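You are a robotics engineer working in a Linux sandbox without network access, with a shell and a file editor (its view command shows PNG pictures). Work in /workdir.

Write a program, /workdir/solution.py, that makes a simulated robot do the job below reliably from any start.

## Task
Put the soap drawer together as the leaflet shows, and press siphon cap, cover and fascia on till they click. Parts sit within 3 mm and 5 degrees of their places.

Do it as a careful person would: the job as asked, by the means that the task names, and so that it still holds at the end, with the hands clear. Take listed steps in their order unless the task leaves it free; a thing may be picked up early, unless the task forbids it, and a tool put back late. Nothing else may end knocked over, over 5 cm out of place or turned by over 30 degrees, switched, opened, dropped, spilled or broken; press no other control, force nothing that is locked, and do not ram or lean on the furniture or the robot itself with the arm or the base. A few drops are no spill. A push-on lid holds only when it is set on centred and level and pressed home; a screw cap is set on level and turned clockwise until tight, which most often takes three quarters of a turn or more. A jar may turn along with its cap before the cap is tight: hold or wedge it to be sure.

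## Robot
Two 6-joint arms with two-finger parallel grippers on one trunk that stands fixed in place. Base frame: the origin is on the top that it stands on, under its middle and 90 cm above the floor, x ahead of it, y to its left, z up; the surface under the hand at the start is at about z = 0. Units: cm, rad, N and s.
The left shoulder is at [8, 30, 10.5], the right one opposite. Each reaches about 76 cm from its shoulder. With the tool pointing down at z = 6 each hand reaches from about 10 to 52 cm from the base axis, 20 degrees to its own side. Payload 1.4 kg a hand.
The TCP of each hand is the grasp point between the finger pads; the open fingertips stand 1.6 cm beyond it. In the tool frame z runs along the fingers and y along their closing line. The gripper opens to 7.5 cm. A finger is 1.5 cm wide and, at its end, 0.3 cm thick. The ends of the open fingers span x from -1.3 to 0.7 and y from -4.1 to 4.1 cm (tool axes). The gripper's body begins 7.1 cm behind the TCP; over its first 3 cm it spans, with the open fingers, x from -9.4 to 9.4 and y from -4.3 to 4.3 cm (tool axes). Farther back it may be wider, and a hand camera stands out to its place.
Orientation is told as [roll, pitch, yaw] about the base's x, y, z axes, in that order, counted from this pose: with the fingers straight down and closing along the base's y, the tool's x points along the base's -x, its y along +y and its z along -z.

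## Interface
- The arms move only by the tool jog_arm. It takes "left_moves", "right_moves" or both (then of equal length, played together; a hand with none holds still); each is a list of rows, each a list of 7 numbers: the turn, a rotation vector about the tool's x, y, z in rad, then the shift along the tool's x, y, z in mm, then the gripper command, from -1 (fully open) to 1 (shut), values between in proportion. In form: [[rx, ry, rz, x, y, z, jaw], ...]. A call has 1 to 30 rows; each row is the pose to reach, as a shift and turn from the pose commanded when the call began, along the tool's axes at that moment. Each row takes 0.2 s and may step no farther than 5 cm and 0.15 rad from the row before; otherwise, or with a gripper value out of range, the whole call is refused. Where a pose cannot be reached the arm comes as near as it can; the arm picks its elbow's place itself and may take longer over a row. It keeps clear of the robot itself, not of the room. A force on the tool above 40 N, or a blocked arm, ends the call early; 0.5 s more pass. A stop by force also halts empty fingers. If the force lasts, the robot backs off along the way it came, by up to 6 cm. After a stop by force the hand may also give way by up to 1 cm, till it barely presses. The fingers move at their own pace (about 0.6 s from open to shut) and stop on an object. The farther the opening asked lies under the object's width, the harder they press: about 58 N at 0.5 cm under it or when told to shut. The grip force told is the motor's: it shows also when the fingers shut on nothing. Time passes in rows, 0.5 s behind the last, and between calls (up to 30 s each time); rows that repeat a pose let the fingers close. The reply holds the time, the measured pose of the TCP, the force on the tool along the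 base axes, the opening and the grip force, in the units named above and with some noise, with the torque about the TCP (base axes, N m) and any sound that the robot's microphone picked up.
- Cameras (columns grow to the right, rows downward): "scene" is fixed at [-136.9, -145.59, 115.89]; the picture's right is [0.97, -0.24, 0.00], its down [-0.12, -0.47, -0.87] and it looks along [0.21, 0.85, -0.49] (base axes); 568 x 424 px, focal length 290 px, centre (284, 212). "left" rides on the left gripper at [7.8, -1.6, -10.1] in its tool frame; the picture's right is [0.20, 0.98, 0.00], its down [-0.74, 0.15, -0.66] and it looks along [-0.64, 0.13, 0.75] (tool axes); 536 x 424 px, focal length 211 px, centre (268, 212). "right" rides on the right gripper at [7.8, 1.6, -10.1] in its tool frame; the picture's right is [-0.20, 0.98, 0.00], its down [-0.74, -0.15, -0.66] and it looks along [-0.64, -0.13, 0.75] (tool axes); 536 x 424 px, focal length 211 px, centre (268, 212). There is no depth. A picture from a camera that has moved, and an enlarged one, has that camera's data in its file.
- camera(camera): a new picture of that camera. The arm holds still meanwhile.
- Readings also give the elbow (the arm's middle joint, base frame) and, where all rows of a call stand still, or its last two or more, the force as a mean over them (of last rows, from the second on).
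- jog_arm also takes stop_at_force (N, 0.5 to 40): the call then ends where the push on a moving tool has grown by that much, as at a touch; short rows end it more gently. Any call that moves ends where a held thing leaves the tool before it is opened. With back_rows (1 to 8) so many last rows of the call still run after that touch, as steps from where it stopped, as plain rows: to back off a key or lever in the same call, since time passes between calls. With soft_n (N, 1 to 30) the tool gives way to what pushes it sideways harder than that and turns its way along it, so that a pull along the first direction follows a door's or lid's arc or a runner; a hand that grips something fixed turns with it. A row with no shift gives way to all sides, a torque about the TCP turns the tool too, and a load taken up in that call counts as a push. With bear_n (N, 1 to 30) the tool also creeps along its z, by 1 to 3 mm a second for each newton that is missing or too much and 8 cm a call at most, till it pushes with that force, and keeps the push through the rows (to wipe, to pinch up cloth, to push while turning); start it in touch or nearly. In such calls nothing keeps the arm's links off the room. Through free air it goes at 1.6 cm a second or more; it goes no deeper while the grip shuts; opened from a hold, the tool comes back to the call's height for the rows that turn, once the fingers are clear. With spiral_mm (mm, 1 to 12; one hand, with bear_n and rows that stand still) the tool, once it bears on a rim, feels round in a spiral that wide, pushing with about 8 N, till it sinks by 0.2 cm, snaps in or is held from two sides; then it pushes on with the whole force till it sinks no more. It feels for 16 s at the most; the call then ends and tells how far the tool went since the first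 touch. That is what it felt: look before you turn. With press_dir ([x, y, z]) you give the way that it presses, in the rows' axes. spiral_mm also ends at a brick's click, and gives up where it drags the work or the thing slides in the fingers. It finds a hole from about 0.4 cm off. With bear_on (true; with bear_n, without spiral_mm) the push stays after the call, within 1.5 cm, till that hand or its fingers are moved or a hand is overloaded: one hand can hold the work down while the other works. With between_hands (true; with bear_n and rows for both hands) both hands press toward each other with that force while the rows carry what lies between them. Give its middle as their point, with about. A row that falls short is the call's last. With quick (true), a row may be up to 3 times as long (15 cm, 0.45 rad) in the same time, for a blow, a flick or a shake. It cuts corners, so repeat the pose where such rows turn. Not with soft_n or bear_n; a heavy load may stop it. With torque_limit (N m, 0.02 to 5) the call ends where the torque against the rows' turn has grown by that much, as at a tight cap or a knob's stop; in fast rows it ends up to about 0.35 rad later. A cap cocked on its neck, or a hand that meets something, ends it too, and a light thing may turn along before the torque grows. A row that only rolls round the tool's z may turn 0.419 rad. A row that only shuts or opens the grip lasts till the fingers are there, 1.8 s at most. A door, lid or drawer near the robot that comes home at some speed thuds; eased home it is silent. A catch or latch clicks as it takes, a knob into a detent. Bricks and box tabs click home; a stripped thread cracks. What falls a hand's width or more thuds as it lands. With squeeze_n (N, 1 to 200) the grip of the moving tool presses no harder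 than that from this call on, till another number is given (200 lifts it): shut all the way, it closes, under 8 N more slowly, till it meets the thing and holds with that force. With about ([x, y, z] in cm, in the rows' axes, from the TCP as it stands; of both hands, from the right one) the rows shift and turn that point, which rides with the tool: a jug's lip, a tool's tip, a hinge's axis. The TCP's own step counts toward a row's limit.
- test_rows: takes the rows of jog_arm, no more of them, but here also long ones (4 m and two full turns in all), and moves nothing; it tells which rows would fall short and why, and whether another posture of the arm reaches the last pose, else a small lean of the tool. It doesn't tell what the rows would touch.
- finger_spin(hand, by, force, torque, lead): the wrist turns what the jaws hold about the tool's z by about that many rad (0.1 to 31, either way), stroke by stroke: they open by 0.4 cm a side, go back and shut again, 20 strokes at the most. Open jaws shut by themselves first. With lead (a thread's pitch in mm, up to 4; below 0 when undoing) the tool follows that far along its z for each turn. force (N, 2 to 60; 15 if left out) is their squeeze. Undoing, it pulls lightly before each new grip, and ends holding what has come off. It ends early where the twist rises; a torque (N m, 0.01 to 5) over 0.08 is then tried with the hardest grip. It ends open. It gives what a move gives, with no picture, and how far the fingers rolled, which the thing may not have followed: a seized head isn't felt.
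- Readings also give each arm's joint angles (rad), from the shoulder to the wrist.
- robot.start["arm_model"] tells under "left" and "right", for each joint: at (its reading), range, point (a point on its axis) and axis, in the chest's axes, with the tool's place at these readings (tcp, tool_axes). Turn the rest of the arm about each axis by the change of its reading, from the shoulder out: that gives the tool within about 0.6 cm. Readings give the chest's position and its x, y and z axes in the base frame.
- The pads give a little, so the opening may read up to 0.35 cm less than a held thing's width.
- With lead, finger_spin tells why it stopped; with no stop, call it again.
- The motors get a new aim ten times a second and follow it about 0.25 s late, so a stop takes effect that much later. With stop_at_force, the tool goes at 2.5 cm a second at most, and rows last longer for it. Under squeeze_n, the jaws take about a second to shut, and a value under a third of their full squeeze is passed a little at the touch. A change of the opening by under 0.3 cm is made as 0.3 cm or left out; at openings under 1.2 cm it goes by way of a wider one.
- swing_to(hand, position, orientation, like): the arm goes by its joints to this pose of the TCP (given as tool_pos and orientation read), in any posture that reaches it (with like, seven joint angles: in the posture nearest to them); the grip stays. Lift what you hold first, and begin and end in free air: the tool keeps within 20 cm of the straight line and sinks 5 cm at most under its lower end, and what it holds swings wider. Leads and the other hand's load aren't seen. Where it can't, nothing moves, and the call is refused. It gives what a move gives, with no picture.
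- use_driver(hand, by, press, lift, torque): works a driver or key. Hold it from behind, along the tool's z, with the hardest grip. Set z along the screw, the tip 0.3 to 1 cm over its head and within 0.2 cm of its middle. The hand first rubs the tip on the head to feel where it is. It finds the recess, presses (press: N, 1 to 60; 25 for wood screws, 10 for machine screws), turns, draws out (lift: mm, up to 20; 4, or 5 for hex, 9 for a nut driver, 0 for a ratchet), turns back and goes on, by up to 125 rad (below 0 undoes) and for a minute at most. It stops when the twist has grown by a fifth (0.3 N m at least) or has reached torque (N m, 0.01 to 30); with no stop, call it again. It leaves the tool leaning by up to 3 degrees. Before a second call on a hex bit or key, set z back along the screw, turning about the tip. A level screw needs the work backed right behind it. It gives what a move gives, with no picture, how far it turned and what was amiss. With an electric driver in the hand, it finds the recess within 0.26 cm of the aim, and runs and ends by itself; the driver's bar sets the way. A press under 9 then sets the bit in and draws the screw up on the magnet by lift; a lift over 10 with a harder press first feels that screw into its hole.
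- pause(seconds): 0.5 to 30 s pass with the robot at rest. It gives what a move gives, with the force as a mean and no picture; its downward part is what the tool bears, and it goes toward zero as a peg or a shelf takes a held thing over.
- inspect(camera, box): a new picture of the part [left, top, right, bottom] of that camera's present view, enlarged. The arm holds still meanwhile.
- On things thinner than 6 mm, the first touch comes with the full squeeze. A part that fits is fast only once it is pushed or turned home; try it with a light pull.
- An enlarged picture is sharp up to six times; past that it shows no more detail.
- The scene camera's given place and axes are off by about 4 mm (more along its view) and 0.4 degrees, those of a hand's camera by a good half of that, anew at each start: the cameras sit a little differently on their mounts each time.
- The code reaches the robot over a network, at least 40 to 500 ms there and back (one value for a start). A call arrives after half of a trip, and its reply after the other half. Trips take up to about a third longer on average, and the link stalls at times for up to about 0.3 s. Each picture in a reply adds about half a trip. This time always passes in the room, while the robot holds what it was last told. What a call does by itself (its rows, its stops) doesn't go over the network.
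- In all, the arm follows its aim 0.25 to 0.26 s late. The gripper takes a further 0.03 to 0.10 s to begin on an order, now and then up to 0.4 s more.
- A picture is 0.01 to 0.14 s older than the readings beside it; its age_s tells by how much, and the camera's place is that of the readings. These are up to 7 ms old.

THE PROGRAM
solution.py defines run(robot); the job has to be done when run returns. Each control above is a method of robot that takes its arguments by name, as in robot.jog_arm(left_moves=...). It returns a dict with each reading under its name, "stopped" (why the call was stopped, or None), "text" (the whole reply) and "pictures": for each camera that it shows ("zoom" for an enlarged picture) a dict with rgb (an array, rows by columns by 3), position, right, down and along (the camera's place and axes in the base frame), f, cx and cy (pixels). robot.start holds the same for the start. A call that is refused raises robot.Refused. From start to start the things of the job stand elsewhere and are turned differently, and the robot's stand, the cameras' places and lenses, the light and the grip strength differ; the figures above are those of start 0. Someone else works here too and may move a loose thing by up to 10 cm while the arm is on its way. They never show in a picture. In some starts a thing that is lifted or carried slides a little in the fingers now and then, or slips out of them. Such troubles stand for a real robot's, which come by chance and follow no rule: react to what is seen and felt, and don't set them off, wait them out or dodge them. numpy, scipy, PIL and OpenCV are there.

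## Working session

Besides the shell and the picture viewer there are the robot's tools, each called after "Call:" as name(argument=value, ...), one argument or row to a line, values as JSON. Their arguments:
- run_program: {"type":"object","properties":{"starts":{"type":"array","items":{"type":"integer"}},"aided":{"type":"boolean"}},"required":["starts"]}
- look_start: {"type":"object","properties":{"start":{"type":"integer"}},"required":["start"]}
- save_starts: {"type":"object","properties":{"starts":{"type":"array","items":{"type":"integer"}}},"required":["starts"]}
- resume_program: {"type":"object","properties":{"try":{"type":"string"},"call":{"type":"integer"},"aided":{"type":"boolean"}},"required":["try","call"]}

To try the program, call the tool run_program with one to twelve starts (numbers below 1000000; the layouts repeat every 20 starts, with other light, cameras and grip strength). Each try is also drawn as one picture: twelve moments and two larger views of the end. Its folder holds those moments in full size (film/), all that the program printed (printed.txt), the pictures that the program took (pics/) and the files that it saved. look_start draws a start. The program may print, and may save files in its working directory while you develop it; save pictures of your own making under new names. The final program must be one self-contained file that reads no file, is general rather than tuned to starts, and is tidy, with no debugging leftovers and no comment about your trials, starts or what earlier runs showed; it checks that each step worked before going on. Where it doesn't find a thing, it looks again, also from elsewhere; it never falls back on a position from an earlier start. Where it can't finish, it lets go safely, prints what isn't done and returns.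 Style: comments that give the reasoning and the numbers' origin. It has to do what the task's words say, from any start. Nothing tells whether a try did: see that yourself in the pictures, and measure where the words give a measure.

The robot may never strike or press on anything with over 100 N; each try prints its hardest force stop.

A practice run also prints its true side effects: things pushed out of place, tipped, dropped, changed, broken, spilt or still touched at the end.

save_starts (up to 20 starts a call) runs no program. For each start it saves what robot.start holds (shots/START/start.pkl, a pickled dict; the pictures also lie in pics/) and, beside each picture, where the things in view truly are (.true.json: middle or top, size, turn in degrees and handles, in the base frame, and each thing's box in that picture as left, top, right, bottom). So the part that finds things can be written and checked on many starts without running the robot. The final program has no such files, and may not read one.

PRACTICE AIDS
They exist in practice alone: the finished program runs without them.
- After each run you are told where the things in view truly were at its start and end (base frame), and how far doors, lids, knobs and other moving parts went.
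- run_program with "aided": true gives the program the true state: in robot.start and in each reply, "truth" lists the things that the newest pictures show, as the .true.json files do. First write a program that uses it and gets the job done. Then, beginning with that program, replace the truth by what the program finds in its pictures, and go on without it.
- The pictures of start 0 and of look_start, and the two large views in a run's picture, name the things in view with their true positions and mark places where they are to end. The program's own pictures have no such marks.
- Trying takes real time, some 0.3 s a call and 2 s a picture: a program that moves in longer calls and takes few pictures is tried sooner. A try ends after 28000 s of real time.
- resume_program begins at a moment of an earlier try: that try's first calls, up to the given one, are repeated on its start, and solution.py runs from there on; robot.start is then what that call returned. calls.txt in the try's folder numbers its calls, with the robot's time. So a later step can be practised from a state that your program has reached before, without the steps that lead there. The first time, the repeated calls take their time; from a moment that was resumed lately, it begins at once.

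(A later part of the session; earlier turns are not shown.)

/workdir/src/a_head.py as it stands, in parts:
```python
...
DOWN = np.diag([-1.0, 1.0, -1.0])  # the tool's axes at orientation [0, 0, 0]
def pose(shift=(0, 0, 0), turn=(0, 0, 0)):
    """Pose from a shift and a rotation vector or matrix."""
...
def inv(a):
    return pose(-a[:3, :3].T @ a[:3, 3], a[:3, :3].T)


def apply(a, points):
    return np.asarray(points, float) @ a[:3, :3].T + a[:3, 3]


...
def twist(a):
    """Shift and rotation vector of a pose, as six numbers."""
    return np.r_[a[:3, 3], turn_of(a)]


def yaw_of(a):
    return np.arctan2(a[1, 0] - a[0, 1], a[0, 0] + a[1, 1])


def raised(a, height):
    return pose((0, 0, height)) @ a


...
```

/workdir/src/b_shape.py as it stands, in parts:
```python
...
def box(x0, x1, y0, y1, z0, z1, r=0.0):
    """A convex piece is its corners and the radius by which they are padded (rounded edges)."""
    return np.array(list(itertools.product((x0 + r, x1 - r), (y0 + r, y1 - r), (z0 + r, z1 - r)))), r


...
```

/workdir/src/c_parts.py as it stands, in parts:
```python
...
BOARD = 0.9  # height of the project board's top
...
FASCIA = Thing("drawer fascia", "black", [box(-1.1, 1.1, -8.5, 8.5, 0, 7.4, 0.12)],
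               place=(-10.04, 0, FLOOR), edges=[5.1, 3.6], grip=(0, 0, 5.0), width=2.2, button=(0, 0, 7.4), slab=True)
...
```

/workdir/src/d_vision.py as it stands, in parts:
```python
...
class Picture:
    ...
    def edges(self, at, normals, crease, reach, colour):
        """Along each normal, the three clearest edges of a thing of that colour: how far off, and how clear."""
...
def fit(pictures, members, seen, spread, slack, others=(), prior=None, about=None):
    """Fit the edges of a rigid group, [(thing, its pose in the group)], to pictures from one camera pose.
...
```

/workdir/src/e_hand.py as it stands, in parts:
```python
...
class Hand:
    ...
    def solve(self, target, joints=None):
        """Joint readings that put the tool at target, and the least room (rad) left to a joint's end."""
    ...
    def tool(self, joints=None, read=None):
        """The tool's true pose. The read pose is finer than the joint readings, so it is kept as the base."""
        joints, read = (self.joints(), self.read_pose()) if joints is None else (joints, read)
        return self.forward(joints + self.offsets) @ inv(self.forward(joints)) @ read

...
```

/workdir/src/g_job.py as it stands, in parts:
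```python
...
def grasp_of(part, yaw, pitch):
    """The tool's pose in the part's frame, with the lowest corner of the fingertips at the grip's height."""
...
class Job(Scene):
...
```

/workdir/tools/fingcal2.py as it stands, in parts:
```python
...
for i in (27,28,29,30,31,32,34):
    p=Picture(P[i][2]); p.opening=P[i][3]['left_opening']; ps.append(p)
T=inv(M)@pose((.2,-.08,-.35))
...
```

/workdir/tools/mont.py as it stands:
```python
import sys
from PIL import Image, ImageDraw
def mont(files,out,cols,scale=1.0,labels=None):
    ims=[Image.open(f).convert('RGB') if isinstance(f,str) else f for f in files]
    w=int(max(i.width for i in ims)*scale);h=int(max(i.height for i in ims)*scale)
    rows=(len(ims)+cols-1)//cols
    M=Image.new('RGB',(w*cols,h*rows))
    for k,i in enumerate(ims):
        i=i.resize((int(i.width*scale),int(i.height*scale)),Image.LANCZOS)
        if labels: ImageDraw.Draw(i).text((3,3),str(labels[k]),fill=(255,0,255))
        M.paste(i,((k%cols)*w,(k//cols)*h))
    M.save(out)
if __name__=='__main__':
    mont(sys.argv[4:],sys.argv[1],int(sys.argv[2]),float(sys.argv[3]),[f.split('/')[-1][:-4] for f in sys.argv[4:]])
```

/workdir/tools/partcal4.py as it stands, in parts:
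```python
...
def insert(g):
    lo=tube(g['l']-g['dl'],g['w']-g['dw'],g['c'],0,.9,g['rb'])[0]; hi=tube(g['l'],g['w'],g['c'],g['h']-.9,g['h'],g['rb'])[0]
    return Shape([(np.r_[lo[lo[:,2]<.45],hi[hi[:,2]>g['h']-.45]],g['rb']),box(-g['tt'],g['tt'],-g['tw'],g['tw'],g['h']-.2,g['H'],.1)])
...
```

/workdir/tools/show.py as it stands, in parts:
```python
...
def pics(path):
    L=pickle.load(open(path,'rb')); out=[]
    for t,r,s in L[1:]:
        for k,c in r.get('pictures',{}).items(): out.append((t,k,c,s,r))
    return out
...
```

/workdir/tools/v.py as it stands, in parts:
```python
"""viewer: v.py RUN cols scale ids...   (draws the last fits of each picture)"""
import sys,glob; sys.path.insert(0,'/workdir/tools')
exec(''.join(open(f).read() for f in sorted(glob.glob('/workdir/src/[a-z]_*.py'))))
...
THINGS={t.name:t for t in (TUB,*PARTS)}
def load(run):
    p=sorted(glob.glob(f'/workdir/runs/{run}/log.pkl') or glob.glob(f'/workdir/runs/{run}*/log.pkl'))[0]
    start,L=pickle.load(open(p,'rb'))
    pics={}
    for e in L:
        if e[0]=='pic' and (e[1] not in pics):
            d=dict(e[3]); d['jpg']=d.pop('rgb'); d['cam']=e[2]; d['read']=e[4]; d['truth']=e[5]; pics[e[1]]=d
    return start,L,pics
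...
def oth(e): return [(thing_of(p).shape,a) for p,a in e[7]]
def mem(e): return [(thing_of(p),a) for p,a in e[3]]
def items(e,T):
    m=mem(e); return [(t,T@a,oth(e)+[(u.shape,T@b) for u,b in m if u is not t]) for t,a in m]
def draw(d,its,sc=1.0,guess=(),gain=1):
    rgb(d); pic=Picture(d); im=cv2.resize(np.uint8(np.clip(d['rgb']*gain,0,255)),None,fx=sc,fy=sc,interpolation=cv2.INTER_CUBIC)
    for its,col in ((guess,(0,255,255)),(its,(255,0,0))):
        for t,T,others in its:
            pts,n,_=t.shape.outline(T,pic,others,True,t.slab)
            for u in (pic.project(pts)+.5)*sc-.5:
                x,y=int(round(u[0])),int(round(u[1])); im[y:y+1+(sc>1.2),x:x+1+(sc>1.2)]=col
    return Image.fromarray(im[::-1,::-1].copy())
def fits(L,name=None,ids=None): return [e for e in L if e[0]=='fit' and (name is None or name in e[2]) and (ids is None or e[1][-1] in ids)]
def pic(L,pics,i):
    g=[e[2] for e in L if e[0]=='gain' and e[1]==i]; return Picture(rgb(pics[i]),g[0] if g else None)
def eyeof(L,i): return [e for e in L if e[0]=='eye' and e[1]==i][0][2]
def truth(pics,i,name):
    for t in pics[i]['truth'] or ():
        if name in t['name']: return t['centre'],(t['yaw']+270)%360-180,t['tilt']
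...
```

View /workdir/view/a.png

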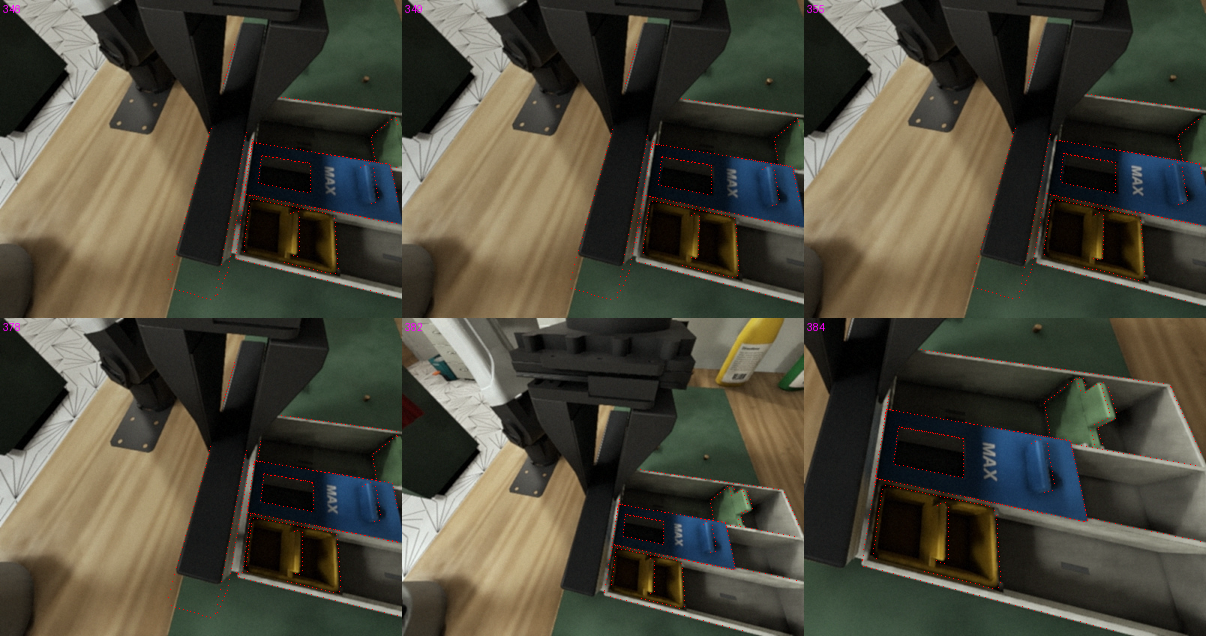

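```bash
cd /workdir && cat > tools/slides.py <<'EOF'
import sys; sys.path.insert(0,'/workdir/tools')
from v import *
import os
for run in sorted(os.listdir('/workdir/runs')):
    if not os.path.exists(f'/workdir/runs/{run}/log.pkl') or run<sys.argv[1]: continue
    try: start,L,pics=load(run)
    except Exception: continue
    eyes={e[1]:e for e in L if e[0]=='eye'}
    last={}; prev={}
    for i,d in pics.items():
        if i not in eyes or not d['truth']: continue
        side=d['cam']; op=d['read'][side+'_opening']; tool=eyes[i][2]@inv(eyes[i][3])
        for t in d['truth']:
            n=t['name']
            if not any(k in n for k in('cap','cover','gate','insert','fascia','tub')): continue
            c=apply(inv(tool),t['centre']); key=(side,n)
            held=op<2.3 and op>0.2 and np.linalg.norm(c)<6.5 and 'tub' not in n
            if held:
                if key in last and np.linalg.norm(c-last[key][0])>0.45: print(run,i,n,'slid',(c-last[key][0]).round(1),'tilt',last[key][1],t['tilt'],'tool z',tool[2,3].round(1))
                last[key]=(c,t['tilt'])
            else:
                was=last.pop(key,None)
                if n in prev and was is None and np.linalg.norm(np.subtract(t['centre'],prev[n][0]))>0.45 and not prev[n][2]:
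                    print(run,i,n,'MOVED',prev[n][0],'->',t['centre'],'yaw',prev[n][1],t['yaw'],'tilt',t['tilt'])
            prev[n]=(t['centre'],t['yaw'],held)
EOF
python3 tools/slides.py 008 | cut -c1-170
```

```text
011_start7 181 siphon cap slid [-0.3 -0.2  0.3] tilt 0 0 tool z 9.4
012_start1 124 softener cover slid [-0.4 -0.1  0.1] tilt 0 0 tool z 5.7
012_start1 168 siphon cap slid [ 0.2 -0.1 -0.5] tilt 0 0 tool z 9.9
012_start1 182 softener cover slid [ 0.  -0.6  0.7] tilt 0 0 tool z 9.8
012_start1 303 softener cover slid [ 0.1 -0.  -1.1] tilt 0 0 tool z 11.5
012_start1 306 softener cover slid [-0.1 -0.  -1.3] tilt 0 0 tool z 10.3
012_start1 309 softener cover slid [-0.1  0.  -1.4] tilt 0 0 tool z 8.9
012_start2 107 siphon cap slid [0.3 0.1 1.9] tilt 4 0 tool z 8.7
012_start2 150 softener cover slid [-0.5 -0.6 -0.3] tilt 0 0 tool z 11.9
012_start2 179 softener cover slid [-0.2  0.2  0.4] tilt 3 3 tool z 10.1
012_start2 274 bleach insert slid [-0.7 -0.4 -0.1] tilt 0 1 tool z 15.5
012_start2 304 softener cover slid [-0. -0. -1.] tilt 3 3 tool z 10.7
012_start2 307 softener cover slid [-0.4  0.1 -1.7] tilt 3 3 tool z 8.9
012_start3 13 soap drawer tub MOVED [28.5, 16.9, 4.1] -> [28.5, 10.2, 4.1] yaw -90.0 -89.0 tilt 0
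012_start3 15 soap drawer tub MOVED [28.5, 10.2, 4.1] -> [28.5, 8.9, 4.1] yaw -89.0 -89.0 tilt 0
012_start3 77 siphon cap slid [0.2 0.3 0.3] tilt 2 1 tool z 13.4
012_start3 109 siphon cap slid [0.7 0.3 2.1] tilt 0 0 tool z 9.3
012_start3 138 siphon cap slid [-0.  -0.  -0.7] tilt 0 0 tool z 10.1
012_start3 144 siphon cap slid [-0.2 -0.2 -0.4] tilt 0 0 tool z 9.9
012_start3 147 siphon cap slid [0.2 0.  0.4] tilt 0 0 tool z 10.3
012_start3 153 siphon cap slid [-0.2 -0.  -0.7] tilt 0 0 tool z 9.6
012_start3 167 siphon cap slid [ 0.1 -0.   0.5] tilt 0 0 tool z 9.7
012_start3 167 softener cover slid [ 0.1 -0.1  0.5] tilt 1 0 tool z 9.7
012_start3 187 liquid gate slid [-0.5 -0.2  0.9] tilt 0 1 tool z 15.8
012_start3 277 bleach insert MOVED [23.5, 2.5, 10.6] -> [24.2, -5.3, 3.1] yaw -88.0 -21.0 tilt 89
012_start3 277 drawer fascia slid [0.2 0.1 0.4] tilt 1 5 tool z 11.5
014_start2 85 siphon cap slid [0.9 0.  3.6] tilt 0 0 tool z 10.7
014_start2 122 softener cover slid [-0.7 -0.7 -0.2] tilt 0 1 tool z 11.7
014_start2 146 siphon cap slid [-0.1  0.1 -0.7] tilt 0 0 tool z 10.0
014_start2 229 bleach insert slid [ 0.7  0.2 -0. ] tilt 0 1 tool z 9.9
014_start2 282 softener cover slid [-0.6  0.1 -2.2] tilt 0 0 tool z 8.7
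014_start2 286 softener cover slid [ 1.  -0.2  3.5] tilt 0 0 tool z 12.4
014_start2 336 softener cover slid [-0.1  0.  -1. ] tilt 0 0 tool z 9.5
014_start3 86 siphon cap slid [0.7 0.1 3.5] tilt 1 0 tool z 10.6
014_start3 132 siphon cap slid [ 0.1  0.  -0.7] tilt 0 0 tool z 10.3
014_start3 141 siphon cap slid [ 0.1  0.  -0.6] tilt 0 0 tool z 9.7
014_start3 250 bleach insert slid [-0.4 -0.2 -0.2] tilt 1 1 tool z 15.5
014_start3 277 softener cover slid [-0.8  0.2 -2.1] tilt 0 0 tool z 9.0
014_start4 16 soap drawer tub MOVED [34.3, 16.0, 4.1] -> [32.9, 10.0, 4.1] yaw -90.0 -93.0 tilt 0
014_start4 87 siphon cap slid [ 0.8 -0.2  3.7] tilt 1 0 tool z 10.8
014_start4 123 siphon cap slid [-0.3 -0.2 -0.8] tilt 0 0 tool z 9.6
014_start4 234 softener cover slid [-0.8  0.1 -2.2] tilt 0 0 tool z 9.0
014_start4 255 drawer fascia slid [-0.6  0.4 -0.3] tilt 0 0 tool z 9.3
014_start4 275 drawer fascia slid [ 0.5 -0.6  0.3] tilt 0 1 tool z 15.6
015_start13 104 softener cover slid [ 0.3 -0.4 -0.2] tilt 0 0 tool z 5.8
015_start13 135 siphon cap slid [ 0.1  0.1 -0.5] tilt 0 0 tool z 10.5
015_start13 140 siphon cap slid [ 0.   0.  -0.7] tilt 0 0 tool z 9.8
015_start13 226 bleach insert slid [ 0.4 -0.6 -0.2] tilt 1 1 tool z 15.8
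015_start13 260 softener cover slid [-0.5  0.  -1.9] tilt 0 0 tool z 10.0
015_start13 263 softener cover slid [-0. -0. -1.] tilt 0 0 tool z 9.0
015_start14 152 siphon cap slid [-0.2  0.  -0.8] tilt 0 0 tool z 9.7
015_start14 283 softener cover slid [-0.1  0.  -1.4] tilt 0 0 tool z 9.5
015_start16 119 softener cover slid [-0.3 -0.4 -0.2] tilt 0 1 tool z 11.8
015_start16 141 siphon cap slid [-0.   0.1 -0.5] tilt 0 0 tool z 9.8
015_start16 245 bleach insert slid [-0.3 -0.4 -0.1] tilt 1 1 tool z 15.5
015_start16 276 softener cover slid [-0.1 -0.  -1.4] tilt 0 0 tool z 9.1
015_start16 300 drawer fascia slid [0.  0.3 0.8] tilt 1 1 tool z 15.2
015_start3 152 siphon cap slid [-0.  -0.  -0.8] tilt 0 0 tool z 9.8
015_start3 280 softener cover slid [ 0.  -0.1 -1.2] tilt 0 0 tool z 8.8
015_start5 155 siphon cap slid [ 0.1  0.  -0.7] tilt 0 0 tool z 9.6
015_start5 292 softener cover slid [ 0.  -0.1 -1.7] tilt 0 0 tool z 9.8
015_start5 295 softener cover slid [-0.1  0.1 -1. ] tilt 0 0 tool z 8.9
015_start5 316 soap drawer tub MOVED [33.4, 17.1, 4.1] -> [33.4, 8.1, 4.1] yaw -90.0 -57.0 tilt 0
015_start5 316 liquid gate MOVED [38.6, 21.4, 5.6] -> [35.4, 14.6, 5.6] yaw -90.0 -56.0 tilt 0
015_start5 316 bleach insert MOVED [28.4, 12.0, 5.5] -> [32.1, 1.0, 5.5] yaw -90.0 -57.0 tilt 0
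015_start5 316 softener cover MOVED [30.6, 16.4, 8.0] -> [31.4, 5.9, 8.0] yaw -91.0 -57.0 tilt 0
015_start5 316 drawer fascia slid [ 0.5 -0.3  2.1] tilt 1 2 tool z 15.5
015_start5 321 soap drawer tub MOVED [33.4, 8.0, 4.1] -> [33.6, 7.4, 4.1] yaw -57.0 -54.0 tilt 0
015_start5 321 liquid gate MOVED [35.4, 14.6, 5.6] -> [35.3, 14.0, 5.6] yaw -56.0 -53.0 tilt 0
015_start5 321 bleach insert MOVED [32.1, 1.0, 5.5] -> [32.7, 0.4, 5.5] yaw -57.0 -54.0 tilt 0
015_start5 321 softener cover MOVED [31.4, 5.9, 8.0] -> [31.8, 5.2, 8.0] yaw -57.0 -55.0 tilt 0
015_start5 436 drawer fascia slid [ 0.6 -0.  -0.3] tilt 8 7 tool z 14.2
015_start5 445 drawer fascia slid [-0.6 -0.   0.3] tilt 8 6 tool z 14.7
015_start6 149 siphon cap slid [ 0.1 -0.  -0.5] tilt 0 0 tool z 10.5
015_start6 154 siphon cap slid [ 0.1  0.  -0.7] tilt 0 0 tool z 9.7
015_start6 188 liquid gate slid [-0.  -0.4  0. ] tilt 0 1 tool z 16.1
015_start6 281 softener cover slid [ 0.   0.2 -1.9] tilt 0 0 tool z 10.1
015_start6 284 softener cover slid [ 0.1 -0.  -1.1] tilt 0 0 tool z 9.0
015_start6 291 softener cover slid [ 0.4 -0.3  3.6] tilt 0 0 tool z 12.7
015_start6 309 drawer fascia slid [-0.1  0.5 -0.2] tilt 1 2 tool z 16.0
015_start8 121 softener cover slid [-0.3 -0.1 -0.4] tilt 0 1 tool z 11.9
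015_start8 137 siphon cap slid [-0.   0.1 -0.9] tilt 0 0 tool z 9.8
015_start8 274 softener cover slid [ 0.1 -0.  -1.7] tilt 0 0 tool z 10.3
015_start8 277 softener cover slid [-0.1  0.  -1.2] tilt 0 0 tool z 9.0
015_start9 113 softener cover slid [ 0.5 -0.4 -0. ] tilt 0 0 tool z 6.2
015_start9 123 softener cover MOVED [29.1, -4.3, 2.2] -> [37.1, -2.3, 2.2] yaw -112.0 -120.0 tilt 0
015_start9 161 siphon cap slid [-0.1 -0.1 -0.8] tilt 0 0 tool z 9.6
015_start9 296 softener cover slid [ 0.1  0.  -1.6] tilt 0 0 tool z 10.4
015_start9 299 softener cover slid [-0.   0.1 -1.3] tilt 0 0 tool z 9.0
015_start9 324 drawer fascia slid [-1.2  0.1  1.4] tilt 2 3 tool z 15.4
```

```bash
cd /workdir && cat > /tmp/a.py <<'EOF'
import sys; sys.path.insert(0,'/workdir/tools')
from v import *
start,L,pics=load('015_start14')
eyes={e[1]:e for e in L if e[0]=='eye'}
prev=None
for i,d in pics.items():
    for t in d['truth'] or ():
        if 'leaflet' in t['name']:
            s=(t['centre'],t['yaw'],t['tilt'])
            if s!=prev: print(i,s,t.get('size'))
            prev=s
for t in start['truth']: print(t['name'],t['centre'],t.get('size'),t['yaw'])
for i in list(pics)[:26]:
    if i in eyes:
        T=eyes[i][2]@inv(eyes[i][3]); print(i,pics[i]['cam'],T[:3,3].round(1),np.degrees(yaw_of(T@pose(turn=DOWN))).round())
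EOF
python3 /tmp/a.py; grep -E "PLAN|FAIL|Trouble" runs/015_start14/dbg.txt runs/015_start3/dbg.txt | cut -c1-160;  grep -E "^\[4[0-9]\] [a-z]+ " runs/015_start3/dbg.txt | grep -v fit
```

```text
3 ([58.6, -8.3, 13.7], -91.0, 0) [42.0, 19.3, 27.4]
soap drawer tub [30.9, 16.3, 4.1] [15.0, 22.4, 6.4] -90.0
liquid gate [27.2, 36.3, 4.3] [5.4, 0.5, 6.8] -90.0
bleach insert [32.9, -14.7, 4.2] [4.0, 7.0, 6.6] -90.0
siphon cap [37.2, 33.2, 2.9] [1.7, 1.7, 3.9] -90.0
softener cover [30.9, -22.2, 2.2] [4.6, 12.0, 2.6] -90.0
drawer fascia [33.3, 47.8, 4.6] [17.0, 2.2, 7.4] -90.0
green project board [31.1, 16.3, 1.1] [88.0, 29.0, 2.1] -90.0
runs/015_start14/dbg.txt:[43] PLAN siphon cap left [-0.27  0.    4.41  0.    2.94  0.  ] None
runs/015_start14/dbg.txt:[94] PLAN softener cover right [ 3.4  -0.05  2.8   2.22 -2.22 -0.  ] [30.   -6.    0.9   0.    0.   -0.01]
runs/015_start14/dbg.txt:[114] PLAN softener cover left [ 3.4   0.21  2.89  2.14  2.14 -0.16] None
runs/015_start14/dbg.txt:[171] PLAN liquid gate left [-0.    0.05  6.9   2.22  2.22  0.  ] None
runs/015_start14/dbg.txt:[222] PLAN bleach insert right [-0.   -0.05  6.7   2.22 -2.22 -0.  ] [30.   -4.    0.9   0.    0.   -0.01]
runs/015_start14/dbg.txt:[242] PLAN bleach insert left [-0.    0.21  6.79  2.14  2.14 -0.16] None
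runs/015_start14/dbg.txt:[291] PLAN drawer fascia left [-0.   -0.05  6.6   2.22 -2.22 -0.  ] [22.   36.    0.9   0.    0.   -0.01]
runs/015_start14/dbg.txt:[311] PLAN drawer fascia left [-0.    0.05  6.6   2.22  2.22  0.  ] None
runs/015_start3/dbg.txt:[40] PLAN siphon cap left [-0.27  0.    4.41  0.    2.94  0.  ] None
runs/015_start3/dbg.txt:[100] PLAN softener cover right [ 3.4  -0.05  2.8   2.22 -2.22 -0.  ] [26.   2.   0.9  0.   0.   0. ]
runs/015_start3/dbg.txt:[120] PLAN softener cover left [3.4  0.05 2.8  2.22 2.22 0.  ] None
runs/015_start3/dbg.txt:[171] PLAN liquid gate left [-0.    0.05  6.9   2.22  2.22  0.  ] None
runs/015_start3/dbg.txt:[219] PLAN bleach insert right [-0.   -0.05  6.7   2.22 -2.22 -0.  ] [26.   0.   0.9  0.   0.   0. ]
runs/015_start3/dbg.txt:[239] PLAN bleach insert left [-0.    0.05  6.7   2.22  2.22  0.  ] None
runs/015_start3/dbg.txt:[288] FAIL drawer fascia Traceback (most recent call last):
runs/015_start3/dbg.txt:    h,g,spot=job.plan(part); dbg('PLAN',part.name,h.side,twist(g),None if spot is None else twist(spot))
runs/015_start3/dbg.txt:    raise Trouble(f"no grasp takes the {part.name} to its place")
runs/015_start3/dbg.txt:<run_path>.Trouble: no grasp takes the drawer fascia to its place
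runs/015_start3/dbg.txt:[291] FAIL drawer fascia Traceback (most recent call last):
runs/015_start3/dbg.txt:    h,g,spot=job.plan(part); dbg('PLAN',part.name,h.side,twist(g),None if spot is None else twist(spot))
runs/015_start3/dbg.txt:    raise Trouble(f"no grasp takes the {part.name} to its place")
runs/015_start3/dbg.txt:<run_path>.Trouble: no grasp takes the drawer fascia to its place
runs/015_start3/dbg.txt:[294] FAIL drawer fascia Traceback (most recent call last):
runs/015_start3/dbg.txt:    h,g,spot=job.plan(part); dbg('PLAN',part.name,h.side,twist(g),None if spot is None else twist(spot))
runs/015_start3/dbg.txt:    raise Trouble(f"no grasp takes the {part.name} to its place")
runs/015_start3/dbg.txt:<run_path>.Trouble: no grasp takes the drawer fascia to its place
runs/015_start3/dbg.txt:[297] FAIL drawer fascia Traceback (most recent call last):
runs/015_start3/dbg.txt:    h,g,spot=job.plan(part); dbg('PLAN',part.name,h.side,twist(g),None if spot is None else twist(spot))
runs/015_start3/dbg.txt:    raise Trouble(f"no grasp takes the {part.name} to its place")
runs/015_start3/dbg.txt:<run_path>.Trouble: no grasp takes the drawer fascia to its place
runs/015_start3/dbg.txt:[300] FAIL drawer fascia Traceback (most recent call last):
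runs/015_start3/dbg.txt:    h,g,spot=job.plan(part); dbg('PLAN',part.name,h.side,twist(g),None if spot is None else twist(spot))
runs/015_start3/dbg.txt:    raise Trouble(f"no grasp takes the {part.name} to its place")
runs/015_start3/dbg.txt:<run_path>.Trouble: no grasp takes the drawer fascia to its place
[40] tub [27.27 17.33  0.9 ] 1.4617071773052663
[40] siphon cap [33.98 33.51  0.9 ] 6.045014618295438
[40] liquid gate [24.07 36.53  0.9 ] 0.23079649063743313
[40] bleach insert [ 30.08 -14.34   0.9 ] 0.061675320078641196
[40] drawer fascia [30.06 48.08  0.9 ] 0.24698465936491104
[40] softener cover [ 28.23 -21.47   0.9 ] 1.9133228666035371Traceback (most recent call last):
  File "/tmp/a.py", line 12, in <module>
    for t in start['truth']: print(t['name'],t['centre'],t.get('size'),t['yaw'])
                                                                       ~^^^^^^^
KeyError: 'yaw'
```

```bash
cd /workdir && cat > /tmp/a.py <<'EOF'
import sys; sys.path.insert(0,'/workdir/tools')
from v import *
start,L,pics=load('015_start14')
for t in start['truth']: print(t['name'],t.get('centre'),t.get('size'),t.get('yaw'))
body=box(-9.4,9.4,-7,7,-10,-7.1)[0]
out=[]
for e in L:
    if e[0]=='call':
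        r=e[4]
        for s in('left','right'):
            if s+'_moves' in e[3]:
                T=pose(r[s+'_tool_pos'],Rotation.from_euler('xyz',r[s+'_orientation']).as_matrix()@DOWN)
                b=apply(T,body); k=b[:,0].argmax()
                out.append((b[k,0],e[1],s,T[:3,3].round(1),b[k].round(1),np.round(r[s+'_orientation'],2),r['stopped']))
for o in sorted(out,key=lambda o:-o[0])[:10]: print(o)
EOF
python3 /tmp/a.py; cat runs/015_start14/printed.txt; tail -5 runs/015_start14/calls.txt
```

```text
soap drawer tub [30.9, 16.3, 4.1] [15.0, 22.4, 6.4] -90.0
liquid gate [27.2, 36.3, 4.3] [5.4, 0.5, 6.8] -90.0
bleach insert [32.9, -14.7, 4.2] [4.0, 7.0, 6.6] -90.0
siphon cap [37.2, 33.2, 2.9] [1.7, 1.7, 3.9] -90.0
softener cover [30.9, -22.2, 2.2] [4.6, 12.0, 2.6] -90.0
drawer fascia [33.3, 47.8, 4.6] [17.0, 2.2, 7.4] -90.0
green project board [31.1, 16.3, 1.1] [88.0, 29.0, 2.1] -90.0
steamer switch [55.0, -30.7, 5.6] None None
garment steamer [52.2, -40.4, 11.8] [17.8, 16.7, 23.6] -90.0
steamer lid [55.0, -36.7, 15.5] None None
iron heat dial [62.5, 33.5, 7.9] None None
leaflet [58.6, -8.3, 13.7] [42.0, 19.3, 27.4] -91.0
iron [62.5, 35.0, 7.6] [28.0, 11.5, 15.1] -90.0
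lint roller [27.0, -40.0, 2.6] [21.7, 5.1, 5.1] -85.0
steam button [55.0, -45.2, 15.2] None None
starch spray bottle [48.9, 66.0, 11.6] [8.2, 5.0, 23.2] -170.0
(np.float64(49.914900741996306), 15, 'left', array([38.6, 14.4, 13.2]), array([49.9, 12.3, 20.6]), array([ 0.01, -0.02, -0.82]), None)
(np.float64(45.17620147484321), 55, 'left', array([37.1, 33.4,  6.4]), array([45.2, 40.1, 15.2]), array([ 0.01, -0.2 , -0.04]), None)
(np.float64(45.11534264239028), 51, 'left', array([37.1, 33.6,  5. ]), array([45.1, 40.2, 13.9]), array([ 0.01, -0.2 , -0.03]), None)
(np.float64(45.0819266352711), 53, 'left', array([37.1, 33.6,  4.9]), array([45.1, 40.2, 13.8]), array([ 0.01, -0.2 , -0.04]), None)
(np.float64(45.064493285297495), 49, 'left', array([37.2, 33.6,  5.6]), array([45.1, 40.3, 14.6]), array([ 0.01, -0.21, -0.03]), None)
(np.float64(45.049139886743205), 45, 'left', array([37.2, 33.4, 11.1]), array([45. , 40.1, 20.1]), array([ 0.01, -0.21, -0.02]), None)
(np.float64(44.88613200364634), 47, 'left', array([37. , 33.4,  7.8]), array([44.9, 40.1, 16.7]), array([ 0.01, -0.21, -0.03]), None)
(np.float64(43.595794002966656), 220, 'left', array([36.4, 20.4, 12.6]), array([43.6, 29.6, 22.7]), array([-0.  ,  0.01, -1.59]), None)
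(np.float64(43.57811627317419), 213, 'left', array([36.4, 20.4,  8.8]), array([43.6, 29.6, 16. ]), array([ 0.  ,  0.01, -1.59]), None)
(np.float64(43.56577556784479), 207, 'left', array([36.3, 20.3, 11.9]), array([43.6, 29.5, 22. ]), array([-0.  ,  0.01, -1.59]), None)
cap 1 cover 1 gate 0 insert 0 fascia 1 | slid 0 blocked 0
380 388.2 s inspect
381 388.4 s inspect
382 388.6 s inspect
383 392.7 s jog_arm
384 392.8 s camera
```

```bash
cd /workdir && python3 - <<'EOF'
from PIL import Image
import glob
fs=sorted(glob.glob('runs/015_start14/film/*')); print(fs)
EOF
python3 tools/v.py 015_start14 3 0.7 3 5 20 22 24 26 raw
```

```text
['runs/015_start14/film/00_0s.png', 'runs/015_start14/film/01_25s.png', 'runs/015_start14/film/02_42s.png', 'runs/015_start14/film/03_67s.png', 'runs/015_start14/film/04_91s.png', 'runs/015_start14/film/05_115s.png', 'runs/015_start14/film/06_139s.png', 'runs/015_start14/film/07_173s.png', 'runs/015_start14/film/08_216s.png', 'runs/015_start14/film/09_268s.png', 'runs/015_start14/film/10_314s.png', 'runs/015_start14/film/11_393s.png']
[3, 20]
```

View /workdir/view/a.png

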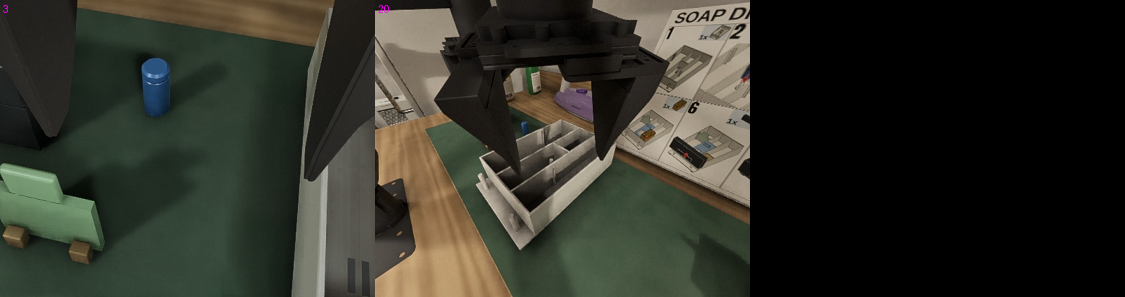

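```bash
cd /workdir && cat > tools/reach.py <<'EOF'
import sys; sys.path.insert(0,'/workdir/tools')
from v import *
start,L,pics=load('015_start3')
class R: pass
R.start=start
job=Job(R)
part=THINGS[sys.argv[1]]
P=(0,-0.15,0.15,-0.3,0.3,-0.45,0.45)
for yaw in (-35,0,35):
  print('yaw',yaw)
  for y in (2,9,16,22,27):
    row=[]
    for x in (26,28.5,31,34.5,37):
        at=pose((x,y,BOARD),(0,0,np.radians(yaw)))@part.place
        s=''
        for h in job.hands:
            for sg in (1,-1):
                ok=[p for p in P if all(h.solve(raised(at,up)@grasp_of(part,sg*np.pi/2,p))[1]>0.07 for up in (part.edges[0]+0.6,0))]
                if ok: s+=f"{h.side[0]}{'+' if sg>0 else '-'}{ok[0]*100:.0f} "
        row.append(s.ljust(24))
    print(f'{y:3d}','|'.join(row))
EOF
python3 tools/reach.py "drawer fascia"; python3 tools/reach.py "liquid gate"; python3 tools/reach.py "bleach insert";  python3 tools/reach.py "softener cover"
```

```text
yaw -35
  2 l+0 l-0 r+-15           |l+0 l-0 r+-15           |l+0 l-0 r+-30           |l+0 l-0 r+-30           |l+0 l-0 r+-30           
  9 l+0 l-0 r+-30           |l+0 l-0 r+-30           |l+0 l-0 r+-45           |l+0 l-0 r+-45           |l+0 l-0 r+-45           
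 16                         |                        |l+0 l-0                 |l+0 l-0                 |l+0 l-0                 
 22                         |l+-15                   |l+0 l-30                |l+0 l-0                 |l+0 l-0                 
 27 l+-15                   |l+0                     |l+0 l-30                |l+0 l-30                |l+0 l-30                
yaw 0
  2 l-0 r+-15               |l-0 r+-15               |l-0 r+-15               |l--15 r+-15             |l--15 r+-15             
  9 l-0 r+-15               |l-0 r+-30               |l-0 r+-30               |l-0 r+-30               |l-0 r+-30               
 16 l+45 l-0 r+-30          |l+30 l-0 r+-45          |l+30 l-0 r+-45          |l+15 l-0 r+-45          |l+15 l-0 r+-45          
 22 l--15                   |l-0                     |l+30 l-0                |l+0 l-0                 |l+0 l-0                 
 27                         |                        |                        |l+0 l-0                 |l+0 l-0                 
yaw 35
  2 l--15 r+0 r-0           |l--15 r+0 r-0           |l--15 r+0 r-0           |l--15 r+0 r-0           |l--15 r+0 r-0           
  9 l-0 r+-15 r-30          |l-0 r+-15 r-15          |l-0 r+-15 r-0           |l--15 r+-30 r-15        |l--15 r+-30 r-15        
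 16 l-0 r+-30               |l-0 r+-30 r-45          |l-0 r+-45 r-30          |l-0 r+-45 r-30          |l-0 r-30                
 22 l-0 r+-45               |l-0                     |l-0                     |l-0 r-45                |l-0                     
 27 l-0                     |l-0                     |l-0                     |l-0                     |l-0                     
yaw -35
  2 l+15 r+-30              |r+-30                   |r+-30                   |r+-45                   |r+-45                   
  9 l+0 l-0 r+-45           |r+-45                   |r+-45                   |                        |                        
 16 l+0 l-0                 |l+0 l-0                 |l+0 l-0                 |l+-30 l-15              |l+-45 l-30              
 22 l+0 l-0                 |l+0 l-0                 |l+0 l-0                 |l+-15 l-0               |l+-30 l-15              
 27 l+0 l-0                 |l+0 l-0                 |l+0 l-0                 |l+-15 l-15              |l+-15 l-15              
yaw 0
  2 l--15 r+-30             |l--15 r+-30             |l+45 l--15 r+-45        |l+30 l--30 r+-45        |l+30 l--45              
  9 l+15 l-0 r+-45          |l+0 l-0                 |l+0 l--15               |l+15 l--15              |l+15 l--30              
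 16 l+0 l-0                 |l+0 l-0                 |l+0 l-0                 |l+0 l--15               |l+15 l--30              
 22 l+0 l-0                 |l+0 l-0                 |l+0 l-0                 |l+0 l-0                 |l+15                    
 27 l+0 l-0                 |l+0 l-0                 |l+0 l-0                 |l+0 l-0                 |                        
yaw 35
  2 l-0 r+-45 r-30          |l--15 r-45              |l--15 r-45              |l--15                   |l--15                   
  9 l-0 r-45                |l-0                     |l-0                     |l--15                   |l--15                   
 16 l-0                     |l-0                     |l-0                     |l-0                     |l--15                   
 22 l+15 l-0                |l+15 l-0                |l+30 l-0                |l+30 l-0                |l+30 l-0                
 27 l+0 l-0                 |l+0 l-0                 |l+0 l-0                 |l+0 l-0                 |l+0 l-0                 
yaw -35
  2 l+0 l-0 r+-15           |l+0 l-0 r+-15           |l+0 l--15 r+-15         |l+0 l--15 r+-15         |l+15 l--30 r+-15        
  9 l+0 l-0 r+-15           |l+0 l-0 r+-15           |l+0 l-0 r+-30           |l+0 l-0 r+-30           |l+0 l-0 r+-30           
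 16 l+0 l-0 r+-30           |l+0 l-0 r+-30           |l+0 l-0 r+-45           |l+0 l-0 r+-45           |l+0 l-0 r+-45           
 22                         |l+0 l-0                 |l+0 l-0                 |l+0 l-0                 |l+0 l-0                 
 27                         |l+0                     |l+0 l-15                |l+0 l-0                 |l+0 l-0                 
yaw 0
  2 l--15 r+0               |l--15 r+0               |l--15 r+-15             |l--30 r+-15             |l--30 r+-15             
  9 l-0 r+-15               |l-0 r+-15               |l--15 r+-15             |l--15 r+-30             |l--15 r+-30             
 16 l-0 r+-30               |l-0 r+-30               |l+45 l-0 r+-30          |l+30 l-0 r+-45          |l+30 l-0 r+-45          
 22 l+15 l-0 r+-45          |l+15 l-0 r+-45          |l+0 l-0 r+-45           |l+0 l-0                 |l+0 l-0                 
 27 l+30 l-0                |l+0 l-0                 |l+0 l-0                 |l+0 l-0                 |l+0 l-0                 
yaw 35
  2 l--15 r+0 r-0           |l--30 r+0 r-0           |l--30 r+0 r-0           |l--30 r-15              |l--30                   
  9 l--15 r+-15 r-0         |l--15 r+-30 r-15        |l--15 r+-30 r-15        |l--15 r-45              |l--30                   
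 16 l-0 r+-45 r-15          |l-0 r+-45 r-30          |l-0 r-30                |l--15                   |l--15                   
 22 l-0 r-30                |l-0 r-45                |l-0                     |l-0                     |l--15                   
 27 l-0                     |l-0                     |l-0                     |l-0                     |l-0                     
yaw -35
  2 l+0 l-0 r+0             |l+0 l-0 r+0             |l+0 l-0 r+-15           |l+0 l-0 r+-15           |l+0 l--15 r+-15         
  9 l+0 l-0 r+-15           |l+0 l-0 r+-15           |l+0 l-0 r+-30           |l+0 l-0 r+-30           |l+0 l-0 r+-30           
 16 l+0 l-0 r+-30           |l+0 l-0 r+-30           |l+0 l-0 r+-45           |l+0 l-0 r+-45           |l+0 l-0 r+-45           
 22 l+0 l-0                 |l+0 l-0                 |l+0 l-0                 |l+0 l-0                 |l+0 l-0                 
 27 l+0 l-0                 |l+0 l-0                 |l+0 l-0                 |l+0 l-0                 |l+0 l-0                 
yaw 0
  2 l-0 r+0                 |l-0 r+0                 |l-0 r+-15               |l--15 r+-15             |l--15 r+-15             
  9 l-0 r+-15               |l-0 r+-15               |l+45 l-0 r+-30          |l+30 l-0 r+-30          |l+30 l-0 r+-45          
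 16 l+15 l-0 r+-30          |l+15 l-0 r+-45          |l+0 l-0 r+-45           |l+0 l-0                 |l+0 l-0                 
 22 l+0 l-0                 |l+0 l-0                 |l+0 l-0                 |l+0 l-0                 |l+0 l-0                 
 27 l+0 l-0                 |l+0 l-0                 |l+0 l-0                 |l+0 l-0                 |l+0 l-0                 
yaw 35
  2 l-0 r+0 r-0             |l-0 r+0 r-0             |l-0 r+0 r-0             |l--15 r+-15 r-0         |l--15 r-30              
  9 l-0 r+-15 r-0           |l-0 r+-30 r-15          |l-0 r+-45 r-15          |l-0 r-45                |l-0                     
 16 l-0 r-30                |l-0 r-30                |l-0 r-45                |l-0                     |l-0                     
 22 l-0                     |l-0                     |l-0                     |l-0                     |l-0                     
 27 l+30 l-0                |l+30 l-0                |l+30 l-0                |l+45 l-0                |l+45 l-0                
```

```bash
cd /workdir && cat > /tmp/a.py <<'EOF'
import sys; sys.path.insert(0,'/workdir/tools')
from v import *
ims=[]
for run,i in (('015_start5',313),('015_start5',316),('015_start5',321),('015_start5',326),('015_start9',324),('015_start9',346)):
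    start,L,pics=load(run)
    e=fits(L,'fascia',[i])[0]; p=pic(L,pics,i); guess=e[4]
    print(run,i,truth(pics,i,'fascia'),'eye-est',apply(eyeof(L,i)@guess,FASCIA.shape.middle))
    for spread,slack in (([0.12,0.5,0.5,0.2,0.02,0.02],1.0),([0.12,1.2,1.2,0.05,0.02,0.02],2.5),([0.12,1.2,1.2,0.2,0.02,0.02],2.5)):
        out=fit([p],mem(e),guess,spread,slack,oth(e),about=FASCIA.grip)
        print('   ',slack,twist(inv(pose(FASCIA.grip))@inv(guess)@out[0]@pose(FASCIA.grip)),out[1:])
        if spread[3]==0.05: keep=out[0]
    ims.append(draw(pics[i],items(e,keep),1.0,gain=1.8).crop((130,0,400,424)))
mont(ims,'/workdir/view/a.png',6,1.0,list(range(6)))
EOF
python3 /tmp/a.py
```

```text
015_start5 313 ([35.6, 48.5, 6.0], 0.0, 1) eye-est [34.911 49.098  6.   ]
    1.0 [-0.005  0.007  0.077 -0.016  0.021 -0.005] (np.float64(0.9296834176950345), 110)
    2.5 [-0.004  0.011  0.065 -0.014  0.021 -0.005] (np.float64(0.9244938262042547), 110)
    2.5 [-0.006  0.006  0.082 -0.017  0.021 -0.005] (np.float64(0.9296964503074917), 110)
015_start5 316 ([22.7, 19.1, 10.8], -1.0, 2) eye-est [22.326 18.767 12.787]
    1.0 [-0.189  0.427 -0.855 -0.108 -0.017 -0.016] (np.float64(0.7972255563991794), 82)
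    2.5 [ 0.053  0.746 -2.337 -0.018  0.004  0.   ] (np.float64(0.505957598092803), 117)
    2.5 [ 0.052  0.748 -2.345 -0.017  0.004 -0.   ] (np.float64(0.8556742245074258), 116)
015_start5 321 ([25.2, 3.5, 11.7], 32.0, 7) eye-est [24.995  3.292 13.85 ]
    1.0 [-0.172  0.488 -0.863 -0.011 -0.02  -0.016] (np.float64(0.8228276360204574), 88)
    2.5 [-0.079  0.642 -1.481  0.005 -0.005 -0.013] (np.float64(0.8344876432686674), 87)
    2.5 [ 0.003  0.756 -1.918  0.035 -0.009 -0.003] (np.float64(0.9079016467663499), 90)
015_start5 326 ([25.8, -0.2, 10.8], 36.0, 6) eye-est [25.771 -0.216 11.944]
    1.0 [ 0.015 -0.056 -0.074  0.147  0.003 -0.004] (np.float64(0.022573829782817273), 89)
    2.5 [-0.035  0.124  0.282  0.041 -0.002 -0.025] (np.float64(0.67403523382885), 76)
    2.5 [ 0.019  0.28  -0.048  0.147  0.003 -0.004] (np.float64(0.6843000639674942), 90)
015_start9 324 ([22.3, 18.2, 11.4], 1.0, 3) eye-est [22.459 16.98  12.761]
    1.0 [ 0.096  0.081 -1.406  0.038 -0.017 -0.006] (np.float64(0.011865250907288752), 73)
    2.5 [ 0.059  0.022 -1.626  0.003 -0.022  0.002] (np.float64(0.013664139283011918), 74)
    2.5 [ 0.057  1.164 -1.59   0.008 -0.021  0.002] (np.float64(0.8031469000566347), 84)
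015_start9 346 ([22.3, 17.9, 11.1], 0.0, 1) eye-est [22.548 16.76  12.504]
    1.0 [ 0.068  0.079 -1.495  0.035 -0.015 -0.004] (np.float64(0.013309937434396214), 81)
    2.5 [ 0.041  0.036 -1.657  0.008 -0.017  0.001] (np.float64(0.014295933157938933), 80)
    2.5 [ 0.044  0.03  -1.638  0.013 -0.017  0.   ] (np.float64(0.014453485369577239), 82)
```

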